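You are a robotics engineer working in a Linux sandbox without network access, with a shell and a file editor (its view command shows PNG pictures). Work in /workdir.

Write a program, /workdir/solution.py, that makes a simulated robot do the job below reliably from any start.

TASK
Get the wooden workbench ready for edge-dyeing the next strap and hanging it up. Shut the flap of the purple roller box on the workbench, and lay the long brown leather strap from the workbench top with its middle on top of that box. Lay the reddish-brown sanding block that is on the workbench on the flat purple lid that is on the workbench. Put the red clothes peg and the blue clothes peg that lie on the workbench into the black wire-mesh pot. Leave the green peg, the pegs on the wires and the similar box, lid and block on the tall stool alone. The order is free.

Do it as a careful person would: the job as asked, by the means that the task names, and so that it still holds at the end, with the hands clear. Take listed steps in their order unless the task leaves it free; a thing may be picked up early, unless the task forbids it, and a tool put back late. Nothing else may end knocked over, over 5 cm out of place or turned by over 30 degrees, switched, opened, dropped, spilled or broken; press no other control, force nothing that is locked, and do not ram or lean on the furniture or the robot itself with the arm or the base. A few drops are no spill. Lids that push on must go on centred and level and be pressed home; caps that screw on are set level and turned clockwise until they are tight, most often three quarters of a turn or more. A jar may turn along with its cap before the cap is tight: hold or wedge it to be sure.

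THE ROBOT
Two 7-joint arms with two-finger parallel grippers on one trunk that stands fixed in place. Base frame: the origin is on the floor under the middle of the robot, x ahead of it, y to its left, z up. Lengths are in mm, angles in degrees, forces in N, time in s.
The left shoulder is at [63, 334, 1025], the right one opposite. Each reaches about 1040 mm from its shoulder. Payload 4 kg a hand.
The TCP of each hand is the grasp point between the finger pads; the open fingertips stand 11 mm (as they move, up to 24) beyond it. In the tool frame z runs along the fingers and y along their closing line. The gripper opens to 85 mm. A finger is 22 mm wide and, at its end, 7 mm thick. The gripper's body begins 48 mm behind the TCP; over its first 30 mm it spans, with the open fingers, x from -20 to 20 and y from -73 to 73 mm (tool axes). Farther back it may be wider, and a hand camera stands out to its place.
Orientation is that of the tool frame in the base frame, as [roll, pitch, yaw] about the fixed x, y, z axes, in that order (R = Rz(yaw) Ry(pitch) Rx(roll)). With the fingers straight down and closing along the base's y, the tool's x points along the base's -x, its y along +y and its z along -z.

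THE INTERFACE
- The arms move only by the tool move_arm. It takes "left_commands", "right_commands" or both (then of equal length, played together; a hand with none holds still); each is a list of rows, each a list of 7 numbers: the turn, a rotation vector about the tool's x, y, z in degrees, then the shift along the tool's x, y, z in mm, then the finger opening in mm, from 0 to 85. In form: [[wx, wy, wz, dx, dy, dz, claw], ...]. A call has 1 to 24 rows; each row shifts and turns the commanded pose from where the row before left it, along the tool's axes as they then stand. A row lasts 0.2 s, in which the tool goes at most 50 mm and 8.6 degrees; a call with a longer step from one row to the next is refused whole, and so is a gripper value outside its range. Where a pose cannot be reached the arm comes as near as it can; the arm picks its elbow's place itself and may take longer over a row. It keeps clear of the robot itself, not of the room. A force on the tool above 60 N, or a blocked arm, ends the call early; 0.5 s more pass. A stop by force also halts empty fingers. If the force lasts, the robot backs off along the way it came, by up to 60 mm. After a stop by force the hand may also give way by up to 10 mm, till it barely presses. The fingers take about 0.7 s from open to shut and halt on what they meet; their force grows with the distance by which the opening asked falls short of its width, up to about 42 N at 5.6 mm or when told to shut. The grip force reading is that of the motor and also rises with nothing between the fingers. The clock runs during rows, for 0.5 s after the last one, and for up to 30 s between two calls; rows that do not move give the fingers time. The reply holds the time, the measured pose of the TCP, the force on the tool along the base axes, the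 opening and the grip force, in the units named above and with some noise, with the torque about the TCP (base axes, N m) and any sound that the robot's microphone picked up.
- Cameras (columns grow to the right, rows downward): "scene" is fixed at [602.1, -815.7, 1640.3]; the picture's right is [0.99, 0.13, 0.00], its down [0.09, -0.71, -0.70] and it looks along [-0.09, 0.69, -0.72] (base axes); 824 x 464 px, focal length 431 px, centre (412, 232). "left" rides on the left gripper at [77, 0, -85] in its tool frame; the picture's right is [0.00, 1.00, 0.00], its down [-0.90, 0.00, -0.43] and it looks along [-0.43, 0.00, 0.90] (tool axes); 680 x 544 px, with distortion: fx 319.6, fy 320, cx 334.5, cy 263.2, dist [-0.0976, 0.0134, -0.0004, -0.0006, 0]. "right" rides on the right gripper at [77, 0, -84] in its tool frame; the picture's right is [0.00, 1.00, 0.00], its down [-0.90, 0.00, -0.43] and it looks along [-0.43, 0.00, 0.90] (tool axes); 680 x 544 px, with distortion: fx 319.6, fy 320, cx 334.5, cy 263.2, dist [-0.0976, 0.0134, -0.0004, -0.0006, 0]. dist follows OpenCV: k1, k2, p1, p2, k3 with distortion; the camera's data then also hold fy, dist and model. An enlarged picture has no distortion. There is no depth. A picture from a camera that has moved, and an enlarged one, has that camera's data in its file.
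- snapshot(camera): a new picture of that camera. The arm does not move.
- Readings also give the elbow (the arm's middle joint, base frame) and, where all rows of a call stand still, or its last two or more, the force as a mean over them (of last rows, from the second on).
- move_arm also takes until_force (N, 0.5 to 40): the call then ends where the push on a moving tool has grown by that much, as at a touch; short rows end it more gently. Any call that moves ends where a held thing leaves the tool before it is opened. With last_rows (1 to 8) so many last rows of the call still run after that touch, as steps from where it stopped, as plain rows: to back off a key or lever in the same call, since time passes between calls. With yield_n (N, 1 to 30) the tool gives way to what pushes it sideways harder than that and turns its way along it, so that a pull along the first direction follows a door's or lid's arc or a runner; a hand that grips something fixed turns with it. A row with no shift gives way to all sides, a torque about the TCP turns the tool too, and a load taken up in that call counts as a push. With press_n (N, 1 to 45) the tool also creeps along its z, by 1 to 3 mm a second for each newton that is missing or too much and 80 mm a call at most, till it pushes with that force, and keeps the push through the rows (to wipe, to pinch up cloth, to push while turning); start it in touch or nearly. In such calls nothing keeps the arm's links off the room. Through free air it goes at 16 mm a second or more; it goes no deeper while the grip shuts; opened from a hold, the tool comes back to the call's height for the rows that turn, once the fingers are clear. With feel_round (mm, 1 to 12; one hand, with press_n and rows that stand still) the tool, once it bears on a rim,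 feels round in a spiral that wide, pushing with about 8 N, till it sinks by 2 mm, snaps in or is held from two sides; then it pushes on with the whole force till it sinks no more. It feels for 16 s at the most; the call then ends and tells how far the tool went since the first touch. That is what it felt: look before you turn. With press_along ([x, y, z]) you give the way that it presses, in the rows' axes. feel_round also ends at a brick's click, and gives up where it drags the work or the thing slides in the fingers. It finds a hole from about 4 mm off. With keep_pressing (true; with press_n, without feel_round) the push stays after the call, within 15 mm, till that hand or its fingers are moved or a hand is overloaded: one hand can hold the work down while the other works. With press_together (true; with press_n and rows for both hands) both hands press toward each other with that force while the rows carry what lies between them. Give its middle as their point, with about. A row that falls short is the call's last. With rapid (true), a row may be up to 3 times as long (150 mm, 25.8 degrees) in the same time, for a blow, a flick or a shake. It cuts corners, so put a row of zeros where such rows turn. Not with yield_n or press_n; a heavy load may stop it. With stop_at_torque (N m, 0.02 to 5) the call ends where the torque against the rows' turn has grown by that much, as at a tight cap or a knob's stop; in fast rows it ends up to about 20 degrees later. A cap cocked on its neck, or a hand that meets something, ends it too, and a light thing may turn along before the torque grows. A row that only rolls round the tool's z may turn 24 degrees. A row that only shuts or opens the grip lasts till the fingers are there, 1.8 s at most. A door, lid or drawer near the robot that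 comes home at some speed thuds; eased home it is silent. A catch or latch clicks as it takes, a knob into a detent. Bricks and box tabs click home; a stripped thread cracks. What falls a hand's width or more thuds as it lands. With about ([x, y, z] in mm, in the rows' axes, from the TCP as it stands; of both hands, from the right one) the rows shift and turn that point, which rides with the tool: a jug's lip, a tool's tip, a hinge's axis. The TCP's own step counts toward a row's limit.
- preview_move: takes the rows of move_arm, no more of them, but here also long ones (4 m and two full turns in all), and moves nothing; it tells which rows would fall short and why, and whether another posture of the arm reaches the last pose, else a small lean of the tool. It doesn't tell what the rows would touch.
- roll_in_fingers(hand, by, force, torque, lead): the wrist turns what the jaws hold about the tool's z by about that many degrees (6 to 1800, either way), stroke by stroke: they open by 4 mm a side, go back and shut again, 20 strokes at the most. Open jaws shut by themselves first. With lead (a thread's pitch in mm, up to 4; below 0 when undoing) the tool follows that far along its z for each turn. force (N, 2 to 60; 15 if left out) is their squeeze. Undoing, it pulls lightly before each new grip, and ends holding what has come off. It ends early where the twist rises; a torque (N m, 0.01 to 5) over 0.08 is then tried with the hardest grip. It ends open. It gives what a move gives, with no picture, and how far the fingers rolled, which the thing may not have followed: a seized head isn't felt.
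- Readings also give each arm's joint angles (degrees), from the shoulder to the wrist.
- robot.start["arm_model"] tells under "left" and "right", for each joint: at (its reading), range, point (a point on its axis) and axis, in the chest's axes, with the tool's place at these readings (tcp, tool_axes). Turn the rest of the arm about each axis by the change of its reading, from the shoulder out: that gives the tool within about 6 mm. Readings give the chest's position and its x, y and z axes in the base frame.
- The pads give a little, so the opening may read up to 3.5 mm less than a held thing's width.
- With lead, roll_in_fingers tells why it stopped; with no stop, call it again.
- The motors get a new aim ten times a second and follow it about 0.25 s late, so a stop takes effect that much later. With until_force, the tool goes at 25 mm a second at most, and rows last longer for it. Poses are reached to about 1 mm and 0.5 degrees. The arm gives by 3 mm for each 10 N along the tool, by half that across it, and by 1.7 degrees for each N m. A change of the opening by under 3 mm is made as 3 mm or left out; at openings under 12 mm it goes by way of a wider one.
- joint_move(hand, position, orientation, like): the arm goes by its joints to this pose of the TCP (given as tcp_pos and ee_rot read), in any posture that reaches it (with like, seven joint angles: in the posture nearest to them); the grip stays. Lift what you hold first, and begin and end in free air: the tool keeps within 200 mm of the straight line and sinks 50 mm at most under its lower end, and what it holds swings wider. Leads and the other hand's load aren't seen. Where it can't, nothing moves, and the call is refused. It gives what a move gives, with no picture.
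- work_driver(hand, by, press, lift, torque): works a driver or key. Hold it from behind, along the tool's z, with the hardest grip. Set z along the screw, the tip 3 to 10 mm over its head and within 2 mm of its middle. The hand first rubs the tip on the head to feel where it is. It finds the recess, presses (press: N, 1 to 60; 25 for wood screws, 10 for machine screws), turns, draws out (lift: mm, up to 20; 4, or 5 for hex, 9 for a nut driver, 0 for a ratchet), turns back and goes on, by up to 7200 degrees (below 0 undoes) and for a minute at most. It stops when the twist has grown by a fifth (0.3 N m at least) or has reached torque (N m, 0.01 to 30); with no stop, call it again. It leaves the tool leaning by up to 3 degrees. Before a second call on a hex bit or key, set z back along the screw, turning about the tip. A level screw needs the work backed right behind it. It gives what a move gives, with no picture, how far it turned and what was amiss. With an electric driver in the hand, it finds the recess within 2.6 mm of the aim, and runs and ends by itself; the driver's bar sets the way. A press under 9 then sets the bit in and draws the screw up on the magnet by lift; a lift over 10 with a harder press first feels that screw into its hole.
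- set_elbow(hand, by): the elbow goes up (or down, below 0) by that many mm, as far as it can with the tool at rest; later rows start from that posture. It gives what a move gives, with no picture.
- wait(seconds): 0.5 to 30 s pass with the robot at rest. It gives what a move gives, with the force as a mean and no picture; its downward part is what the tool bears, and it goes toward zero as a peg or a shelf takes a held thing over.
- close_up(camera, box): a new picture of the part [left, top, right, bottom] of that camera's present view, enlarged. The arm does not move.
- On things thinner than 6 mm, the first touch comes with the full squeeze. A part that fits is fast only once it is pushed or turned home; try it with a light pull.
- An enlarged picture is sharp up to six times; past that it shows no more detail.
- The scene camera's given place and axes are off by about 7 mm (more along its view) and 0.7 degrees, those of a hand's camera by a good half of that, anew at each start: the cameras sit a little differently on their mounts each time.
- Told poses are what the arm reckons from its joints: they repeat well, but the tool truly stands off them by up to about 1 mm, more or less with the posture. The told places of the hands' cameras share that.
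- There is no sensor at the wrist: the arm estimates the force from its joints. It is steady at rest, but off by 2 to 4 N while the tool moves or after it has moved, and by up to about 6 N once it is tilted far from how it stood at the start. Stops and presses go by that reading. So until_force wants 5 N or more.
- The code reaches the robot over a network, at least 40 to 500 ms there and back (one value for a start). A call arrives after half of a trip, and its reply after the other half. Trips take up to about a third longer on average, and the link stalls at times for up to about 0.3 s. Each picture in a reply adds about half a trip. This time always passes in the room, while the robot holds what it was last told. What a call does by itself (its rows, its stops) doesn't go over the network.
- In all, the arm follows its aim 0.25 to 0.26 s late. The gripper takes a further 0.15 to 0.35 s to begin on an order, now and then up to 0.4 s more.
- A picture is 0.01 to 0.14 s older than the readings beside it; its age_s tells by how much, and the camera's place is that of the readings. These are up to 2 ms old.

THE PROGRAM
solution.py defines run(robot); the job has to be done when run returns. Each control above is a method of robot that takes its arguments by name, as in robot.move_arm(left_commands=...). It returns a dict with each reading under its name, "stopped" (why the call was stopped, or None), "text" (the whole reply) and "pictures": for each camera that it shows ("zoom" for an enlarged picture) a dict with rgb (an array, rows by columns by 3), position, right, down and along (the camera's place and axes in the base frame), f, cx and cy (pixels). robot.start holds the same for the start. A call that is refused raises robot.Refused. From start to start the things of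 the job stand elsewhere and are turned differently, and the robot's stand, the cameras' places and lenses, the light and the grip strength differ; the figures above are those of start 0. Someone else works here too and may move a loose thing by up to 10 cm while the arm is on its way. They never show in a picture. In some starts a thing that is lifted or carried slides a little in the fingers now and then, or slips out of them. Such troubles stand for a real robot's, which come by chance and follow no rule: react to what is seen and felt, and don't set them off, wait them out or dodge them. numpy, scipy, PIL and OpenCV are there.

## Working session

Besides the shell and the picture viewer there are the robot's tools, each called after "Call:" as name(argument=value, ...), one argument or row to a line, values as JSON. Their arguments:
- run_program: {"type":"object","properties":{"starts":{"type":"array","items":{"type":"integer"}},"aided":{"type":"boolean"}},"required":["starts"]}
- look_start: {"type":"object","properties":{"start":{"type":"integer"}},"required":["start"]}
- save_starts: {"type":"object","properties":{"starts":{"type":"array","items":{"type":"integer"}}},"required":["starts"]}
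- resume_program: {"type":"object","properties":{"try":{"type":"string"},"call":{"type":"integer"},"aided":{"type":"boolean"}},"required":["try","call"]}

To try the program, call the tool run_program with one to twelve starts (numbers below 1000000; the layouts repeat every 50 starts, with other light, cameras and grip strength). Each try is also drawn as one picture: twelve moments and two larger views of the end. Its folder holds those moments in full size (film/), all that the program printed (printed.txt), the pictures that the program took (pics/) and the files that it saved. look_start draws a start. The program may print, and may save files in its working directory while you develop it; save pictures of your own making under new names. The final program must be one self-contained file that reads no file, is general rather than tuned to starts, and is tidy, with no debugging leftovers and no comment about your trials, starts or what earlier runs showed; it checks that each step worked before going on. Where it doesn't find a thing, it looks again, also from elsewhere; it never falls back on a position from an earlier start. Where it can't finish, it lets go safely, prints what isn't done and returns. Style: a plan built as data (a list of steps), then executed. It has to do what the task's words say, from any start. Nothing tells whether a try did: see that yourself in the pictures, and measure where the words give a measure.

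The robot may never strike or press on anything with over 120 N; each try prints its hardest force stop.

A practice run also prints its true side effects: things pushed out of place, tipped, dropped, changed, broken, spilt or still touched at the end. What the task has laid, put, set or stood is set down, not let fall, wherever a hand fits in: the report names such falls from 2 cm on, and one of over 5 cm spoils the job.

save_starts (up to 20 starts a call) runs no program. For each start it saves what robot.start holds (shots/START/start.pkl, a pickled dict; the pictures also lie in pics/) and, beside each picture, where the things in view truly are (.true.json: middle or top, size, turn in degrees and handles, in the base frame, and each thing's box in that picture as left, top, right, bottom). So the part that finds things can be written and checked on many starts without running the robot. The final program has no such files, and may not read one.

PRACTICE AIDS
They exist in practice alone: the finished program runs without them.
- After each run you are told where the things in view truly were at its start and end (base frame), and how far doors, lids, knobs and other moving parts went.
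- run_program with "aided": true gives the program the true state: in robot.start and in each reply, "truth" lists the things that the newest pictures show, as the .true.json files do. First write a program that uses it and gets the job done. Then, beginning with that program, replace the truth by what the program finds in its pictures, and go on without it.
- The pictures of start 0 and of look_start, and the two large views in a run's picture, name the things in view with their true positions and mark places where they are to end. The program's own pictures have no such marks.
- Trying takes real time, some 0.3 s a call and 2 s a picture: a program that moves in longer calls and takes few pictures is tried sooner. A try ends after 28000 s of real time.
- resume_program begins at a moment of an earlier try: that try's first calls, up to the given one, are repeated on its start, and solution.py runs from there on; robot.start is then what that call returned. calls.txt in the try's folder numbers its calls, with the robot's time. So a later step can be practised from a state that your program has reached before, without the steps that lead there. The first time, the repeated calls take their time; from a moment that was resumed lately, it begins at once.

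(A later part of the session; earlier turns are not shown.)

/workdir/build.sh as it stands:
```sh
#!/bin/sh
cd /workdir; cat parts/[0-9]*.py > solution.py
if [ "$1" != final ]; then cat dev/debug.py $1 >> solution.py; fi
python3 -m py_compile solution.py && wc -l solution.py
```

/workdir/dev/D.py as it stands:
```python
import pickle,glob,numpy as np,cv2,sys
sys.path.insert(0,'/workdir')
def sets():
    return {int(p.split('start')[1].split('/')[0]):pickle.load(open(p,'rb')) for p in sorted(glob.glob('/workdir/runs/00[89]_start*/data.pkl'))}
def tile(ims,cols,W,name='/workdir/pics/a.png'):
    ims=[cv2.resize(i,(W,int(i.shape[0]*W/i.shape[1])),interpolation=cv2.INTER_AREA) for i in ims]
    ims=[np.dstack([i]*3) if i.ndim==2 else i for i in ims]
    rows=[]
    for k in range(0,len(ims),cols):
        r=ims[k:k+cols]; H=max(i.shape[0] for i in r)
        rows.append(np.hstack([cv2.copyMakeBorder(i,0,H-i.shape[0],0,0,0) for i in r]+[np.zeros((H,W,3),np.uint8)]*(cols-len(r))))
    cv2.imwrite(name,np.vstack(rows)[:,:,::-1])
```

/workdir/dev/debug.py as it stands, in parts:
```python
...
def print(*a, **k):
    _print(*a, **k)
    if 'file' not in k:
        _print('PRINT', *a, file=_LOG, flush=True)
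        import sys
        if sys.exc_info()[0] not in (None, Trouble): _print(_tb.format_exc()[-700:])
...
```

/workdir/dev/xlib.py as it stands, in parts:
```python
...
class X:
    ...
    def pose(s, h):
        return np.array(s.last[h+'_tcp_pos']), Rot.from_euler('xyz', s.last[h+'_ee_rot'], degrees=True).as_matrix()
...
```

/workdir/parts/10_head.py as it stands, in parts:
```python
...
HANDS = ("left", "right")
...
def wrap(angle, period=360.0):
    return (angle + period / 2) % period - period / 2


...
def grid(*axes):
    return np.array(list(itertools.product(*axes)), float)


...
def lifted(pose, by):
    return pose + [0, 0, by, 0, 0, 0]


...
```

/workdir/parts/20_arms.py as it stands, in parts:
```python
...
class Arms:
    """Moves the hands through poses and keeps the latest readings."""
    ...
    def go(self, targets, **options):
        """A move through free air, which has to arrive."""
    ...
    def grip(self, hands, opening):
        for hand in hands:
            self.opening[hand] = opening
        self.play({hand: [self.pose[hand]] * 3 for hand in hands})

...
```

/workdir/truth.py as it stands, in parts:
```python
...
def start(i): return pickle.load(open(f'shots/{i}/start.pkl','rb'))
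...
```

```bash
cd /workdir; ls -la runs/028_start120 runs/028_start127 runs/028_start113; ls runs/*/views.pkl | wc -l; cat dev/sl.sh; grep -n "STEP lay the strap" -A75 runs/028_start120/log.txt | grep -v -E "fit |locate|check_pot" | sed -E 's/q\[[^]]*\]//g' | cut -c1-250 | head -90
```

```text
runs/028_start113:
total 32020
drwxr-xr-x  2 agent agent     4096 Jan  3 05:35 .
drwxr-xr-x 98 agent agent     4096 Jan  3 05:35 ..
-rw-r--r--  1 agent agent     4505 Jan  1  1970 calls.txt
-rw-r--r--  1 agent agent  1518544 Jan  1  1970 film.png
-rw-r--r--  1 agent agent    67870 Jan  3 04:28 log.txt
-rw-r--r--  1 agent agent       88 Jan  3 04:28 printed.txt
-rw-r--r--  1 agent agent    79155 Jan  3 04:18 solution.py
-rw-r--r--  1 agent agent 31094317 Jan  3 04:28 views.pkl

runs/028_start120:
total 1992
drwxr-xr-x  2 agent agent    4096 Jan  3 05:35 .
drwxr-xr-x 98 agent agent    4096 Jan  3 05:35 ..
-rw-r--r--  1 agent agent   15721 Jan  1  1970 calls.txt
-rw-r--r--  1 agent agent 1682739 Jan  1  1970 film.png
-rw-r--r--  1 agent agent  241668 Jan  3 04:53 log.txt
-rw-r--r--  1 agent agent     797 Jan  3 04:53 printed.txt
-rw-r--r--  1 agent agent   79155 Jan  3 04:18 solution.py

runs/028_start127:
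total 27316
drwxr-xr-x  2 agent agent     4096 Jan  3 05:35 .
drwxr-xr-x 98 agent agent     4096 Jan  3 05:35 ..
-rw-r--r--  1 agent agent     3729 Jan  1  1970 calls.txt
-rw-r--r--  1 agent agent  1643054 Jan  1  1970 film.png
-rw-r--r--  1 agent agent    58125 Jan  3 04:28 log.txt
-rw-r--r--  1 agent agent       19 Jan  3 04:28 printed.txt
-rw-r--r--  1 agent agent    79155 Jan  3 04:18 solution.py
-rw-r--r--  1 agent agent 26164141 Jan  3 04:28 views.pkl
50
#!/bin/sh
# strap part of a log
awk '/==== STEP lay the strap/{f=1} f' /workdir/runs/$1*/log.txt | grep -v -E '^(     fit|view|check_pot|locate (lid|pot|block))' | grep -v 'w8[45]\.[0-9].*w8[45]\.[0-9]' | sed -E 's/np.float64//g; s/  +/ /g; s/\[ /[/g; s/\. /  /g; s/([0-9])\.[0-9]+( |\]|\))/\1\2/g; s/w([0-9]+) F/w\1F/g' | cut -c1-${2:-200}
444:==== STEP lay the strap across the roller box
445-   t461.5 l [ 558.1  329.6 1069.9   -0.1   20.1    0.1] w84.8 F[-0.1 -1.2  0.7]  r [ 560.  -331.8 1068.5   -0.4   20.1   -0.2] w85.1 F[ 1.4  2.2 -1.4]   
446-   t462.5 l [ 558.1  329.5 1069.9   -0.1   20.1    0.1] w84.8 F[ 0.  -1.2  0.7]  r [ 560.  -331.7 1068.2   -0.3   20.    -0.2] w85.1 F[ 1.4  2.2 -1.4]   
447-view 78 left [('ng block', [647, 23, 828], -148.0), (' box lid', [648, 23, 810], -177.0), ('thes peg', [671, -361, 820], 33.0), ('pen pot', [682, -359, 849], -53.0), ('thes peg', [687, -358, 810], 23.0), ('box flap', [665, -134, 831], -0.0), ('er
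448-view 79 right [('ng block', [647, 23, 828], -148.0), (' box lid', [648, 23, 810], -177.0), ('thes peg', [671, -361, 820], 33.0), ('pen pot', [682, -359, 849], -53.0), ('thes peg', [687, -358, 810], 23.0), ('box flap', [665, -134, 831], -0.0), ('e
449-   t465.3 l [ 658.5  169.3 1070.     0.1   21.8    0.1] w84.8 F[-0.2 -0.8 -0.6]  r [ 660.6 -171.7 1068.2    0.    21.9   -0.4] w85.1 F[ 0.3  1.8 -0.3]   
450-view 80 left [('ng block', [647, 23, 828], -148.0), (' box lid', [648, 23, 810], -177.0), ('thes peg', [671, -361, 820], 33.0), ('pen pot', [682, -359, 849], -53.0), ('thes peg', [687, -358, 810], 23.0), ('box flap', [665, -134, 831], -0.0), ('er
451-view 81 right [('ng block', [647, 23, 828], -148.0), (' box lid', [648, 23, 810], -177.0), ('thes peg', [671, -361, 820], 33.0), ('pen pot', [682, -359, 849], -53.0), ('thes peg', [687, -358, 810], 23.0), ('box flap', [665, -134, 831], -0.0), ('e
452-   t469.0 l [ 658.3  399.5 1070.3    0.1   21.8    0. ] w84.8 F[ 0.1  0.1 -0.8]  r [ 660.3 -401.  1069.4    0.    22.    -0.2] w85.1 F[-0.6  1.  -0.8]   
453-view 82 left [('ng block', [647, 23, 828], -148.0), (' box lid', [648, 23, 810], -177.0), ('thes peg', [671, -361, 820], 33.0), ('pen pot', [682, -359, 849], -53.0), ('thes peg', [687, -358, 810], 23.0), ('box flap', [665, -134, 831], -0.0), ('er
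454-view 83 right [('ng block', [647, 23, 828], -148.0), (' box lid', [648, 23, 810], -177.0), ('thes peg', [671, -361, 820], 33.0), ('pen pot', [682, -359, 849], -53.0), ('thes peg', [687, -358, 810], 23.0), ('box flap', [665, -134, 831], -0.0), ('e
462-take_stock missing [] potted {'blue peg', 'red peg'} on box False strap [878.7  36.1] [ 889.8 -404.   895.   476. ] [-440.5  440.5]
463-plan_lane Lane(entry=array([ 636.8, -119.3,   -7.5]), place=array([ 652.8, -121.4,   -7.5]), offsets={'left': np.float64(380.0), 'right': np.float64(-380.0)}, heights={'left': np.float64(814.683727155876), 'right': np.float64(814.683727155876)})
464-   t477.3 l [ 658.2  399.5 1070.4    0.1   21.8    0. ] w84.8 F[-0.1  0.  -0.9]  r [ 430.6 -540.6 1069.8    0.1   10.    -0.4] w85.1 F[-0.3  2.   0.2]   
465-   t480.3 l [863.9 416.3 940.9   0.1  24.3   0. ] w52.1 F[ 0.4 -0.4 -0.7]  r [ 430.6 -540.5 1069.8    0.1   10.    -0.3] w85.1 F[-1.4  2.8 -0.4]   
466-   t482.0 l [866.7 414.7 936.9   0.   23.8   0.3] w52.1 F[ 0.8 -1.3  0.3]  r [ 430.6 -540.6 1069.8    0.1   10.    -0.4] w85.1 F[-1.3  2.8 -0.4]   
467-   t485.6 l [866.7 415.5 870.9   0.   23.8   0.3] w52.1 F[ 1.1  0.4 -0.8]  r [ 430.6 -540.7 1069.8    0.1   10.    -0.4] w85.1 F[-1.2  2.8 -0.4]   
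468-   t486.5 l [866.  415.2 874.4   0.2  23.9  -0.3] w52.1 F[ 0.  -0.4 -1.5]  r [ 430.6 -540.7 1069.8    0.1   10.    -0.4] w85.1 F[-1.1  2.8 -0.4]   
469-view 84 left [('ng block', [647, 23, 828], -148.0), (' box lid', [648, 23, 810], -177.0), ('thes peg', [671, -361, 820], 33.0), ('pen pot', [682, -359, 849], -53.0), ('thes peg', [687, -358, 810], 23.0), ('box flap', [665, -134, 831], -0.0), ('er
470-pinch_pose ('left', np.float64(380.0), 0.0) [902.9 416.  803.5  -0.1  24.    0. ] survey [895.  415.5]
471-   t490.6 l [903.2 414.7 817.3   0.1  24.   -0.2] w52.1 F[1.2 0.2 0.7]  r [ 430.7 -540.6 1069.8    0.1   10.    -0.4] w85.1 F[-1.3  2.5 -1. ]   
472-   t492.9 l [903.3 414.8 803.    0.2  24.3   0. ] w52.1 F[ 1.4 -0.7  1.1]  r [ 430.6 -540.7 1069.8    0.1   10.    -0.4] w85.1 F[-0.5  2.4  0. ]  stopped in row 7 (left hand): the force on the tool changed by as much 
473-   t496.6 l [906.5 415.2 806.4   0.2  24.8   0. ] w8.4 F[1.1 0.4 9.9]  r [ 430.4 -540.6 1069.9    0.1   10.1   -0.3] w85.1 F[-0.6  2.5 -0.2]   
474-   t498.4 l [899.6 393.1 835.4  -0.1  23.2  -0.1] w8.1 F[ 1.1  0.  -0.4]  r [ 430.6 -540.6 1069.8    0.1   10.    -0.4] w85.1 F[-0.7  2.   0.1]   
475-   t499.6 l [902.6 393.  848.6  -0.1  23.9  -0.1] w8.1 F[ 0.5 -1.7  0.5]  r [ 430.6 -540.7 1069.8    0.1   10.    -0.4] w85.1 F[ 0.2  2.8 -0.8]   
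476-   t503.1 l [902.8 393.4 848.9  -0.1  23.9  -0.1] w8.1 F[-0.1 -1.6 -0.1]  r [ 857.8 -326.1  936.7    3.6   23.8   -0.5] w52.4 F[-0.8  1.5  1.5]   
477-   t507.4 l [902.8 393.2 848.8  -0.1  23.9  -0.1] w8.1 F[-0.1 -1.5  0. ]  r [ 857.7 -328.8  871.6    3.6   23.9   -0.5] w52.4 F[-0.2  1.6  0.2]   
478-   t508.4 l [902.8 393.2 848.7  -0.1  23.9  -0.1] w8.1 F[-0.4 -1.7 -0.2]  r [ 857.4 -325.7  874.1    3.4   24.2   -0.1] w52.4 F[1.5 1.8 0.8]   
479-view 85 right [('ng block', [647, 23, 828], -148.0), (' box lid', [648, 23, 810], -177.0), ('thes peg', [671, -361, 820], 33.0), ('pen pot', [682, -359, 849], -53.0), ('thes peg', [687, -358, 810], 23.0), ('box flap', [665, -134, 831], -0.0), ('e
480-pinch_pose ('right', np.float64(-380.0), 19.0) [ 894.5 -325.5  803.5    2.5   24.     0. ] survey [ 886.8 -343.6]
481-   t512.4 l [902.8 393.2 848.8  -0.1  23.9  -0.1] w8.1 F[-0.5 -1.7  0. ]  r [ 894.6 -325.1  815.2    2.5   24.     0. ] w52.4 F[ 0.7  1.8 -0.9]   
482-   t514.5 l [902.8 393.2 848.8  -0.1  23.9  -0.1] w8.1 F[-0.2 -1.5 -0.3]  r [ 894.9 -325.4  801.4    2.4   24.3    0. ] w52.4 F[-1.6  1.5 -0.6]  stopped in row 7 (right hand): the force on the tool changed by as muc 
483-   t521.6 l [902.5 392.2 848.7   0.   23.9  -0.3] w8.1 F[-0.3 -3.7 -0.3]  r [ 897.2 -320.8  805.1    2.3   25.3    0.5] w4.5 F[ 0.9  4.5 10.9]   
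484-   t523.4 l [902.8 393.4 848.8  -0.1  23.9  -0.1] w8.1 F[-0.1 -2.6  0.3]  r [ 891.1 -307.2  835.4    2.8   22.9   -0.5] w3.6 F[ 0.9  2.2 -3.1]   
485-   t524.7 l [902.8 393.  848.8  -0.1  23.9  -0.1] w8.1 F[ 1.3 -2.6 -0.1]  r [ 893.6 -302.8  848.7    2.7   23.9    0. ] w3.6 F[ 0.   1.1 -2.4]   
486-   t527.5 l [902.9 401.7 847.6  -0.1  23.9  -0.8] w8.1 F[ 1.1 -2.9 -0.8]  r [ 893.2 -311.7  847.3    2.7   23.8    0.7] w3.9 F[-0.9  3.6 -2.7]  stopped in row 10 (right hand): the force on the tool changed by as mu 
487-pull_taut 8.5
488-   t530.0 l [ 902.7  401.3 1002.7   -0.6   30.3    1.1] w8.1 F[-0.5 -2.3  0.6]  r [ 894.7 -311.6 1003.2   -0.7   28.4   -0.3] w3.9 F[ 0.7  4.1 -1.3]   
489-plan_lane Lane(entry=array([ 636.8, -119.3,   -7.5]), place=array([ 652.8, -121.4,   -7.5]), offsets={'left': np.float64(380.0), 'right': np.float64(-380.0)}, heights={'left': np.float64(814.683727155876), 'right': np.float64(814.683727155876)})
490-   t536.0 l [690.2 230.9 999.2  -7.4  18.2 -13.5] w3.1 F[ 1.  -2.6 -0.5]  r [ 595.8 -470.9 1001.6   -8.    11.6   13.6] w3.6 F[-1.3  2.3 -1.6]   
491-view 86 left [('ng block', [647, 23, 828], -148.0), (' box lid', [648, 23, 810], -177.0), ('thes peg', [671, -361, 820], 33.0), ('pen pot', [682, -359, 849], -53.0), ('thes peg', [687, -358, 810], 23.0), ('box flap', [665, -134, 831], -0.0), ('er
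492-view 87 right [('ng block', [647, 23, 828], -148.0), (' box lid', [648, 23, 810], -177.0), ('thes peg', [671, -361, 820], 33.0), ('pen pot', [682, -359, 849], -53.0), ('thes peg', [687, -358, 810], 23.0), ('box flap', [665, -134, 831], -0.0), ('e
498-   t539.3 l [690.1 230.  939.2  -7.4  18.4   0.3] w3.1 F[ 0.5 -3.6  0.5]  r [ 596.2 -468.3  942.2   -7.7   11.5   -0.4] w3.6 F[-1.4  2.7  0.2]   
499-   t541.7 l [690.8 232.8 939.8  -7.3  18.3   0.1] w3.6 F[-1.  -4.6 -0.2]  r [ 596.5 -472.6  941.7   -7.5   11.5    0.4] w3.9 F[-0.2  8.2 -1.1]  stopped in row 8 (right hand): the force on the tool changed by as muc 
500-pull_taut 10.4
501-   t545.5 l [689.6 233.3 874.1  -7.5  18.2   0. ] w3.6 F[-0.9 -7.5 -0.1]  r [ 596.8 -475.3  872.8   -7.8   11.6   -0.2] w4.5 F[-0.1  7.8  1.5]   
502-   t549.4 l [705.7 230.4 818.2  -7.8  19.4   0.1] w3.6 F[-1.7 -6.2  2. ]  r [ 612.5 -475.4  816.6   -7.6   12.7   -0.3] w4.5 F[1.8 9.  0. ]   
503-   t553.2 l [705.7 226.4 819.6  -7.3  19.3  -0.8] w80.9 F[-0.1 -0.3  0.6]  r [ 614.  -471.6  818.    -7.7   12.8    0.3] w80.1 F[ 0.4  1.9 -1. ]   
504-   t555.1 l [705.5 232.3 936.   -7.7  19.4   0.4] w80.9 F[ 0.1 -0.1 -0.3]  r [ 611.4 -478.4  936.4   -7.9   12.4   -0.6] w79.5 F[ 0.6 -0.2  0.8]   
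505-   t556.1 l [705.9 227.3 938.8  -7.   19.2  -0.6] w80.9 F[ 1.4 -0.2 -1.1]  r [ 614.5 -471.9  938.5   -7.6   12.8    0.2] w79.5 F[-0.4  2.2  0.4]   
506-   t558.3 l [ 559.4  329.2 1071.5    0.3   20.1    0.3] w85.1 F[ 1.5 -0.1  0.2]  r [ 560.7 -329.  1068.9    0.4   20.2   -0.5] w85.1 F[ 0.6  1.2 -0.1]   
507-   t559.2 l [ 559.8  329.2 1071.2    0.3   20.     0.3] w85.1 F[ 1.3 -0.1  0.2]  r [ 560.7 -329.3 1068.7    0.3   20.1   -0.5] w85.1 F[0.7 1.2 0. ]   
508-view 88 left [('ng block', [647, 23, 828], -148.0), (' box lid', [648, 23, 810], -177.0), ('thes peg', [671, -361, 820], 33.0), ('pen pot', [682, -359, 849], -53.0), ('thes peg', [687, -358, 810], 23.0), ('box flap', [665, -134, 831], -0.0), ('er
509-view 89 right [('ng block', [647, 23, 828], -148.0), (' box lid', [648, 23, 810], -177.0), ('thes peg', [671, -361, 820], 33.0), ('pen pot', [682, -359, 849], -53.0), ('thes peg', [687, -358, 810], 23.0), ('box flap', [665, -134, 831], -0.0), ('e
510-   t562.0 l [ 660.7  170.1 1069.    -0.1   21.8    0.4] w85.1 F[-0.2 -2.   0.1]  r [ 661.3 -168.7 1068.1    0.1   21.9   -0.2] w85.1 F[ 0.1  1.6 -2.1]   
511-   t563.0 l [ 660.7  169.9 1069.7   -0.1   21.9    0.3] w85.1 F[ 0.8 -1.7  1.1]  r [ 659.6 -171.3 1069.9    0.1   22.    -0.2] w85.1 F[-0.7  0.  -2.3]   
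512-view 90 left [('ng block', [647, 23, 828], -148.0), (' box lid', [648, 23, 810], -177.0), ('thes peg', [671, -361, 820], 33.0), ('pen pot', [682, -359, 849], -53.0), ('thes peg', [687, -358, 810], 23.0), ('box flap', [665, -134, 831], -0.0), ('er
513-view 91 right [('ng block', [647, 23, 828], -148.0), (' box lid', [648, 23, 810], -177.0), ('thes peg', [671, -361, 820], 33.0), ('pen pot', [682, -359, 849], -53.0), ('thes peg', [687, -358, 810], 23.0), ('box flap', [665, -134, 831], -0.0), ('e
514-   t565.9 l [ 659.6  399.7 1071.1   -0.2   21.9    0.1] w85.1 F[ 0.6 -0.7  0. ]  r [ 659.5 -400.4 1070.     0.1   22.     0.1] w85.1 F[0.  3.  0.7]   
515-view 92 left [('ng block', [647, 23, 828], -148.0), (' box lid', [648, 23, 810], -177.0), ('thes peg', [671, -361, 820], 33.0), ('pen pot', [682, -359, 849], -53.0), ('thes peg', [687, -358, 810], 23.0), ('box flap', [665, -134, 831], -0.0), ('er
516-view 93 right [('ng block', [647, 23, 828], -148.0), (' box lid', [648, 23, 810], -177.0), ('thes peg', [671, -361, 820], 33.0), ('pen pot', [682, -359, 849], -53.0), ('thes peg', [687, -358, 810], 23.0), ('box flap', [665, -134, 831], -0.0), ('e
--
760:==== STEP lay the strap across the roller box
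761-   t826.8 l [ 560.   330.1 1068.8    0.    20.1    0.1] w84.8 F[-0.4 -1.2  0.1]  r [ 561.5 -329.3 1069.     0.    20.4    0.2] w85.1 F[-0.8 -0.1 -0.9]   
762-   t827.8 l [ 559.9  330.  1068.8    0.    20.1    0.1] w84.8 F[-0.4 -1.2  0. ]  r [ 561.4 -328.8 1068.7    0.    20.3    0.2] w85.1 F[-0.8 -0.1 -1. ]   
763-view 164 left [('ng block', [648, 22, 828], -149.0), (' box lid', [648, 23, 810], -177.0), ('thes peg', [671, -361, 820], 33.0), ('pen pot', [682, -359, 849], -53.0), ('thes peg', [687, -358, 810], 23.0), ('box flap', [665, -134, 831], -0.0), ('e
764-view 165 right [('ng block', [648, 22, 828], -149.0), (' box lid', [648, 23, 810], -177.0), ('thes peg', [671, -361, 820], 33.0), ('pen pot', [682, -359, 849], -53.0), ('thes peg', [687, -358, 810], 23.0), ('box flap', [665, -134, 831], -0.0), ('
765-   t831.1 l [ 660.1  170.2 1068.5    0.1   22.1    0. ] w84.8 F[-0.8  0.  -0.9]  r [ 661.1 -168.5 1069.3   -0.2   22.     0.2] w85.1 F[ 0.5  1.2 -0.2]   
766-view 166 left [('ng block', [648, 22, 828], -149.0), (' box lid', [648, 23, 810], -177.0), ('thes peg', [671, -361, 820], 33.0), ('pen pot', [682, -359, 849], -53.0), ('thes peg', [687, -358, 810], 23.0), ('box flap', [665, -134, 831], -0.0), ('e
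767-view 167 right [('ng block', [648, 22, 828], -149.0), (' box lid', [648, 23, 810], -177.0), ('thes peg', [671, -361, 820], 33.0), ('pen pot', [682, -359, 849], -53.0), ('thes peg', [687, -358, 810], 23.0), ('box flap', [665, -134, 831], -0.0), ('
768-   t834.7 l [ 659.7  400.8 1068.8    0.1   22.     0. ] w84.8 F[ 0.3 -0.4  0.5]  r [ 660.2 -398.1 1069.9   -0.1   22.2    0.2] w85.1 F[ 0.1  2.1 -0.7]   
769-view 168 left [('ng block', [648, 22, 828], -149.0), (' box lid', [648, 23, 810], -177.0), ('thes peg', [671, -361, 820], 33.0), ('pen pot', [682, -359, 849], -53.0), ('thes peg', [687, -358, 810], 23.0), ('box flap', [665, -134, 831], -0.0), ('e
770-view 169 right [('ng block', [648, 22, 828], -149.0), (' box lid', [648, 23, 810], -177.0), ('thes peg', [671, -361, 820], 33.0), ('pen pot', [682, -359, 849], -53.0), ('thes peg', [687, -358, 810], 23.0), ('box flap', [665, -134, 831], -0.0), ('
778-take_stock missing ['strap'] potted {'blue peg', 'red peg'} on box False strap none
779-   t842.0 l [ 560.6  519.4 1049.2    0.    14.9   -0.1] w84.8 F[ 1.3  0.4 -1.1]  r [ 560.3 -518.  1048.7    0.    15.3    0.1] w85.1 F[ 0.8  4.  -0.1]   
780-view 170 left [('ng block', [648, 22, 828], -149.0), (' box lid', [648, 23, 810], -177.0), ('thes peg', [671, -361, 820], 33.0), ('pen pot', [682, -359, 849], -53.0), ('thes peg', [687, -358, 810], 23.0), ('box flap', [665, -134, 831], -0.0), ('e
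781-view 171 right [('ng block', [648, 22, 828], -149.0), (' box lid', [648, 23, 810], -177.0), ('thes peg', [671, -361, 820], 33.0), ('pen pot', [682, -359, 849], -53.0), ('thes peg', [687, -358, 810], 23.0), ('box flap', [665, -134, 831], -0.0), ('
782-   t845.8 l [ 719.4  300.9 1039.4    0.    28.2   -0.1] w84.8 F[ 0.4 -1.5 -0.5]  r [ 719.9 -300.1 1039.2    0.    28.     0.1] w85.1 F[ 0.3  2.3 -0.3]   
783-view 172 left [('ng block', [648, 22, 828], -149.0), (' box lid', [648, 23, 810], -177.0), ('thes peg', [671, -361, 820], 33.0), ('pen pot', [682, -359, 849], -53.0), ('thes peg', [687, -358, 810], 23.0), ('box flap', [665, -134, 831], -0.0), ('e
784-view 173 right [('ng block', [648, 22, 828], -149.0), (' box lid', [648, 23, 810], -177.0), ('thes peg', [671, -361, 820], 33.0), ('pen pot', [682, -359, 849], -53.0), ('thes peg', [687, -358, 810], 23.0), ('box flap', [665, -134, 831], -0.0), ('
785-   t849.6 l [ 540.7  129.7 1058.7    0.2   20.1    0. ] w84.8 F[-0.4 -0.6 -1. ]  r [ 540.6 -128.7 1058.4    0.    20.3    0.3] w85.1 F[0.7 1.6 0.4]   
786-view 174 left [('ng block', [648, 22, 828], -149.0), (' box lid', [648, 23, 810], -177.0), ('thes peg', [671, -361, 820], 33.0), ('pen pot', [682, -359, 849], -53.0), ('thes peg', [687, -358, 810], 23.0), ('box flap', [665, -134, 831], -0.0), ('e
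787-view 175 right [('ng block', [648, 22, 828], -149.0), (' box lid', [648, 23, 810], -177.0), ('thes peg', [671, -361, 820], 33.0), ('pen pot', [682, -359, 849], -53.0), ('thes peg', [687, -358, 810], 23.0), ('box flap', [665, -134, 831], -0.0), ('
795-take_stock missing ['strap'] potted {'blue peg', 'red peg'} on box False strap none
796-PRINT lay the strap across the roller box: not found: strap
797-   t860.2 l [ 560.4  329.  1068.5    0.2   20.1    0. ] w84.8 F[-0.3 -0.3 -0.2]  r [ 560.6 -327.7 1068.5    0.    20.4    0.3] w85.1 F[-1.3  1.8 -0.6]   
798-   t861.2 l [ 560.3  329.1 1068.6    0.2   20.1    0. ] w84.8 F[-0.3 -0.2  0.1]  r [ 560.  -330.2 1070.2    0.1   20.1   -0.1] w85.1 F[-0.9  2.6  0.2]   
799-view 176 left [('ng block', [648, 22, 828], -149.0), (' box lid', [648, 23, 810], -177.0), ('thes peg', [671, -361, 820], 33.0), ('pen pot', [682, -359, 849], -53.0), ('thes peg', [687, -358, 810], 23.0), ('box flap', [665, -134, 831], -0.0), ('e
800-view 177 right [('ng block', [648, 22, 828], -149.0), (' box lid', [648, 23, 810], -177.0), ('thes peg', [671, -361, 820], 33.0), ('pen pot', [682, -359, 849], -53.0), ('thes peg', [687, -358, 810], 23.0), ('box flap', [665, -134, 831], -0.0), ('
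801-   t864.6 l [ 659.8  170.4 1069.5   -0.3   22.     0.1] w84.8 F[ 0.   0.4 -0.3]  r [ 659.7 -171.8 1069.9    0.1   22.1   -0.3] w85.1 F[ 0.5  1.6 -0.1]   
```

```bash
cd /workdir; awk 'NR>=490 && NR<=640' runs/028_start120/log.txt | grep -E "^view|take_stock|plan_lane|PRINT|pull_taut|pinch_pose|locate box" | sed -E "s/^(view [0-9]+ [lr]).*('er strap', [^]]*\]).*/\1 \2/; s/^(view [0-9]+ [lr])[a-z]* \[.*/\1 -/; s/np.float64//g" | cut -c1-200 | awk '{k=$4 $5 $6 $7 $8; if ($1!="view" || k!=p) print; p=k}'
```

```text
view 86 l 'er strap', [631, -119, 989]
pull_taut 10.4
view 88 l 'er strap', [626, -113, 816]
locate box [ 648.2 -120.7  157. ] floor 799 q0.57 shut
take_stock missing [] potted {'blue peg', 'red peg'} on box False strap [ 603.2 -167. ] [ 609.3 -542.   655.   200. ] [-375.3  375.3]
view 94 l 'er strap', [626, -113, 816]
locate box [ 647.8 -120.5  158. ] floor 799 q0.58 shut
take_stock missing [] potted {'blue peg', 'red peg'} on box False strap [ 603.2 -167. ] [ 610. -542.  655.  200.] [-375.4  375.4]
plan_lane Lane(entry=array([ 635.7, -119. ,   -7.5]), place=array([ 649.8, -120.8,   -7.5]), offsets={'left': (340.0), 'right': (-340.0)}, heights={'left': (814.683727155876), 'right': (814.6837271558
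view 100 l 'er strap', [626, -113, 816]
pinch_pose ('left', (340.0), 0.0) [669.2 161.3 802.7  -7.3  16.7   0. ] survey [655.  164.6]
view 101 r 'er strap', [632, -107, 819]
pinch_pose ('right', (-340.0), 19.0) [ 612.6 -486.4  802.2   -3.1   12.4    0. ] survey [ 610.  -506.6]
pull_taut 3.2
plan_lane Lane(entry=array([ 635.7, -119. ,   -7.5]), place=array([ 649.8, -120.8,   -7.5]), offsets={'left': (340.0), 'right': (-340.0)}, heights={'left': (814.683727155876), 'right': (814.6837271558
view 102 l 'er strap', [635, -77, 981]
view 103 r 'er strap', [634, -78, 981]
pull_taut 1.9
view 104 l 'er strap', [449, -46, 10]
locate box [ 647.4 -120.6  157. ] floor 799 q0.73 shut
take_stock missing ['strap'] potted {'blue peg', 'red peg'} on box False strap none
view 110 l 'er strap', [449, -46, 10]
locate box [ 646.8 -119.8  158. ] floor 799 q0.74 shut
take_stock missing ['strap'] potted {'blue peg', 'red peg'} on box False strap none
view 116 l 'er strap', [449, -46, 10]
locate box [ 647.7 -120.6  158. ] floor 799 q0.72 shut
take_stock missing ['strap'] potted {'blue peg', 'red peg'} on box False strap none
view 122 l 'er strap', [449, -46, 10]
```

View /workdir/runs/028_start120/film.png

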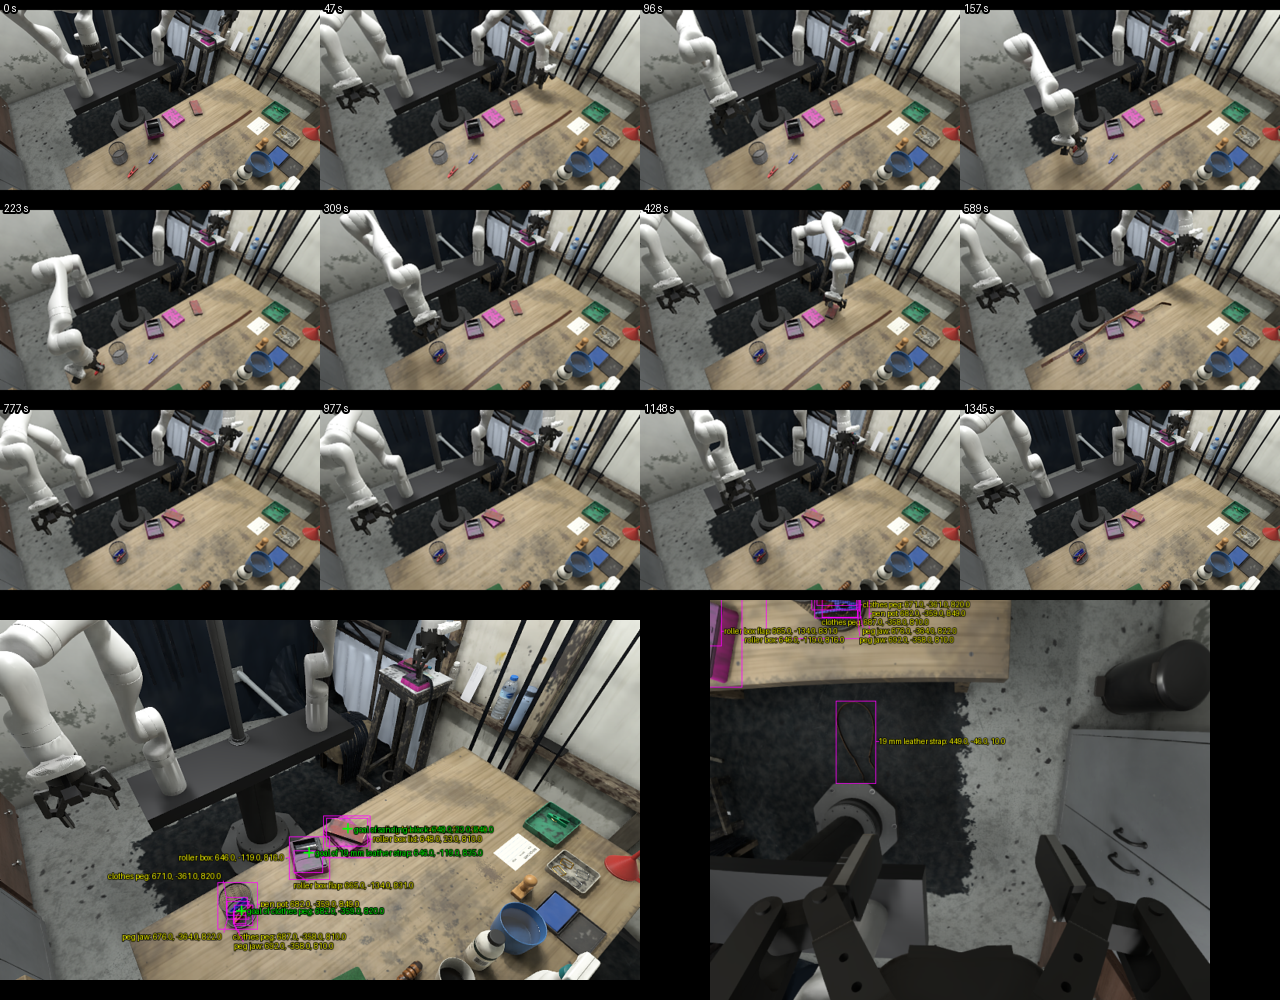

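```bash
cd /workdir; grep -E " (536.0|539.3|541.7|545.5|549.4|553.2) s" runs/028_start120/calls.txt; awk 'NR>=545 && NR<=600' runs/028_start120/log.txt | grep -E "^   t" | sed -E 's/q\[[^]]*\]//g; s/  +/ /g' | cut -c1-150 | sed -n 14,30p; cat > dev/x1.py <<'E'

def zoom(robot, name, lo=(560,-600,800), hi=(740,380,860)):
    c=robot.start['pictures'].get('scene') or robot.snapshot(camera='scene')['pictures']['scene']
    robot.start['pictures']['scene']=c
    P=grid(*zip(lo,hi))-c['position']; L=P@np.array([c['right'],c['down'],c['along']]).T; uv=L[:,:2]/L[:,2:]*c['f']+[c['cx'],c['cy']]
    r=robot.close_up(camera='scene',box=[int(x) for x in np.clip(np.r_[uv.min(0),uv.max(0)],0,[824,464,824,464])])
    cv2.imwrite(name+'.png',r['pictures']['zoom']['rgb'][:,:,::-1])
    print(name,[(t['centre'],t.get('corners')) for t in r.get('truth') or [] if 'leather strap' in t['name']])
def run(robot):
    arms=Arms(robot)
    for h in HANDS: arms.pose[h][3]=wrap(arms.pose[h][3]); arms.opening[h]=0.
    zoom(robot,'z0')
    arms.grip(HANDS,80.); zoom(robot,'z1')
    robot.wait(seconds=2); zoom(robot,'z2')
    arms.go({h:lifted(arms.pose[h],120) for h in HANDS},step=25.); zoom(robot,'z3')
E
./build.sh dev/x1.py
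```

```text
280 536.0 s move_arm
283 539.3 s move_arm
284 541.7 s move_arm
285 545.5 s move_arm
286 549.4 s move_arm
287 553.2 s move_arm
 t635.8 l [665.9 139.4 847.8 -7.1 16.3 -0.2] w2.8 F[-0.3 -0.9 -0.6] r [ 614.1 -464.1 846.8 -2.9 12. 0.2] w3.1 F[ 0.7 1. -1.9] 
 t639.0 l [666.5 156.3 847.7 -6.9 16.3 -0.8] w2.8 F[ 0.8 -1.8 0.2] r [ 612.6 -480.3 846. -2.8 12. 0.7] w3.1 F[ 0.3 4.2 -0.2] stopped in row 12 (right 
 t641.5 l [ 669. 154.7 1000.1 -5.5 16.7 0.6] w2.8 F[ 1.9 -1.4 -2.1] r [ 612. -479.2 1000.7 -5.1 12.6 -0.6] w3.1 F[ 1.4 3.1 -0.8] 
 t643.8 l [ 684.3 196.8 1001.2 -7.8 17.9 -13.3] w2.8 F[ 1.2 -0.8 -0.8] r [ 599.7 -435.8 1000.4 -7.8 11.7 13.3] w3.1 F[-0.2 3. -0.9] 
 t647.1 l [684.4 194. 940.9 -7.9 18. 0.9] w2.8 F[ 0.7 -2.2 -0.8] r [ 600.7 -433.3 939.9 -7.7 11.7 -0.7] w3.1 F[0.8 0.7 1.2] 
 t649.1 l [684.2 197.6 941.2 -7.9 17.8 0.4] w2.8 F[-1. -3.3 -1.2] r [ 600.7 -437.1 940. -7.6 11.8 -0.1] w3.1 F[ 0.8 4.1 -0.3] stopped in row 6 (right 
 t652.9 l [684.8 198. 873.4 -7.3 17.9 -0.2] w2.8 F[-0.3 -6. 0.7] r [ 599.9 -438.7 872.7 -7.4 11.5 0. ] w3.1 F[0.8 6.6 0.2] 
 t656.8 l [698.4 194.1 817.2 -7.2 18.8 -0.4] w2.8 F[-1.6 -4.8 3.1] r [ 614.3 -439.2 816. -7.6 12.4 -0.2] w3.1 F[1.5 7. 0.1] 
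 t660.0 l [698.4 192.2 817.8 -7. 18.6 -0.8] w80.1 F[0.3 0.4 0.5] r [ 613.9 -438.6 816.3 -7.5 12.4 0.1] w80.4 F[ 0.6 3. -0.2] 
 t661.8 l [698. 196.4 936.6 -7.3 19.1 0.1] w80.1 F[ 1.3 -1.3 -0.4] r [ 613.7 -441.1 937.9 -7.4 12.6 -0.6] w80.4 F[ 0. 1. -1.5] 
 t662.7 l [698. 192.4 938.1 -7. 18.6 -0.8] w80.1 F[ 0.1 -0.9 0.6] r [ 613.8 -441.1 937.4 -7.4 12.6 -0.6] w80.4 F[-0.2 1.5 -0.2] 
 t664.9 l [ 560. 330.1 1069.8 0.1 19.9 0.2] w84.8 F[ 0.8 -1.3 -0.4] r [ 559.8 -328.6 1068.1 0.1 19.8 -1. ] w85.1 F[-0.7 1.4 0.5] 
 t665.9 l [ 560.4 329.9 1069.8 0.1 19.9 0.2] w84.8 F[ 0.7 -1.3 -0.5] r [ 559.9 -329. 1067.7 0.1 19.8 -1. ] w85.1 F[-0.7 1.4 0.4] 
 t669.3 l [ 660.3 169.8 1069.3 0.3 21.6 0. ] w84.8 F[ 0.4 -0.4 -1.2] r [ 660.7 -169.7 1065.4 0. 21.9 -0.8] w85.1 F[ 0.9 3.4 -0.5] 
 t670.3 l [ 660.2 169.8 1069.3 0.3 21.6 0. ] w84.8 F[ 0.7 -0.6 -1.4] r [ 660.3 -170.2 1070.4 0.2 21.8 0. ] w85.1 F[ 0.4 2.9 -0.4] 
 t673.1 l [ 659.6 399.4 1070.1 0.2 21.7 -0.1] w84.8 F[-0.1 -2.2 0.3] r [ 660.8 -399.9 1070.3 0.2 21.9 0.3] w85.1 F[ 0.1 2.3 -0.7] 
1604 solution.py
```

Call:
resume_program(
  try="028_start120",
  call=286,
  aided=true,
)

```text
start 120: the program ran to its end; ended at 561 s after 9 calls; force stops 0; side effects: none; picture: runs/029_start120/film.png
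truly, at the start (base frame, mm): sanding block middle [671.0, 193.0, 808.0], turned -25.0 degrees; roller box lid middle [647.0, 23.0, 810.0], turned -177.0 degrees; clothes peg middle [790.0, -229.0, 806.0], turned -43.0 degrees; pen pot middle [683.0, -361.0, 849.0], turned -53.0 degrees; clothes peg middle [790.0, -349.0, 806.0], turned -44.0 degrees; roller box flap middle [702.0, -149.0, 858.0], turned to 115.0 degrees (shut 0.0, open 115.0); 19 mm leather strap middle [886.0, 35.0, 801.0], its own corners [[870.0, -121.0, 801.0], [904.0, -405.0, 801.0], [904.0, 475.0, 801.0], [885.0, 475.0, 801.0]], 100% lying open; roller box middle [645.0, -119.0, 816.0], turned 159.0 degrees; 19 mm dyed strap middle [467.0, 970.0, 933.0], its own corners [[460.0, 964.0, 541.0], [475.0, 976.0, 541.0], [476.0, 969.0, 1326.0], [457.0, 969.0, 1326.0]], 2% lying open; dye roller middle [623.0, -112.0, 821.0], turned to -0.0 degrees (shut 0.0, open 360.0)
truly, at the end (base frame, mm): sanding block middle [647.0, 23.0, 828.0], turned -148.0 degrees; roller box lid middle [648.0, 23.0, 810.0], turned -177.0 degrees; clothes peg middle [671.0, -361.0, 820.0], turned 33.0 degrees; pen pot middle [682.0, -359.0, 849.0], turned -53.0 degrees; clothes peg middle [687.0, -358.0, 810.0], turned 23.0 degrees; roller box flap middle [665.0, -134.0, 831.0], turned to -0.0 degrees (shut 0.0, open 115.0); 19 mm leather strap middle [626.0, -114.0, 815.0], its own corners [[599.0, -262.0, 801.0], [620.0, -546.0, 801.0], [712.0, 293.0, 819.0], [713.0, 290.0, 800.0]], 100% lying open; roller box middle [646.0, -119.0, 816.0], turned 159.0 degrees; peg jaw middle [676.0, -364.0, 822.0], turned to -0.0 degrees (shut 0.0, open 27.0); peg jaw middle [692.0, -358.0, 810.0], turned to -0.0 degrees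 (shut 0.0, open 27.0); dye roller middle [624.0, -111.0, 821.0], turned to 2.0 degrees (shut 0.0, open 360.0); batch card middle [990.0, 410.0, 800.0], its own corners [[952.0, 474.0, 800.0], [952.0, 346.0, 800.0], [1028.0, 346.0, 800.0], [1028.0, 473.0, 800.0]], 100% lying open; rubber stamp middle [1075.0, 300.0, 839.0], turned 90.0 degrees
truly, parts that move: roller box flap turns from 0 (shut) to 115 (open) degrees: 115 at the start, -0 to 115 on the way, -0 at the end; dye roller turns from 0 (shut) to 360 (open) degrees: -0 at the start, -2.1 to 2 on the way, 2 at the end; peg jaw turns from 0 (shut) to 27 (open) degrees: -0 at the start, -0 to -0 on the way, -0 at the end; peg jaw turns from 0 (shut) to 27 (open) degrees: -0 at the start, -0 to -0 on the way, -0 at the end; peg jaw turns from 0 (shut) to 27 (open) degrees: -0 at the start, -0 to -0 on the way, -0 at the end; peg jaw turns from 0 (shut) to 27 (open) degrees: -0 at the start, -0 to -0 on the way, -0 at the end; peg jaw turns from 0 (shut) to 27 (open) degrees: -0 at the start, -0 to -0 on the way, -0 at the end; peg jaw turns from 0 (shut) to 27 (open) degrees: -0 at the start, -0 to -0 on the way, -0 at the end
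z0 [([646.0, -123.0, 824.0], [[692.0, 233.0, 832.0], [585.0, -504.0, 801.0], [602.0, -511.0, 801.0], [715.0, 229.0, 810.0]])]
z1 [([637.0, -119.0, 819.0], [[694.0, 243.0, 832.0], [601.0, -545.0, 801.0], [620.0, -545.0, 801.0], [716.0, 240.0, 824.0]])]
z2 [([637.0, -119.0, 819.0], [[694.0, 243.0, 832.0], [601.0, -545.0, 801.0], [620.0, -545.0, 801.0], [716.0, 240.0, 824.0]])]
z3 [([626.0, -114.0, 815.0], [[691.0, 278.0, 819.0], [601.0, -545.0, 801.0], [620.0, -546.0, 801.0], [712.0, 293.0, 819.0]])]
```

```bash
cd /workdir; cat > dev/z.py <<'E'
import sys,glob; sys.path.insert(0,'/workdir/dev')
from D import *
ims=[cv2.imread(f)[:,:,::-1] for r in sys.argv[2:] for f in sorted(glob.glob(f'/workdir/runs/{r}*/z*.png'))]
c=int(sys.argv[1]); tile(ims,c,1800//c)
E
python3 dev/z.py 2 029
```

```text
(no output)
```

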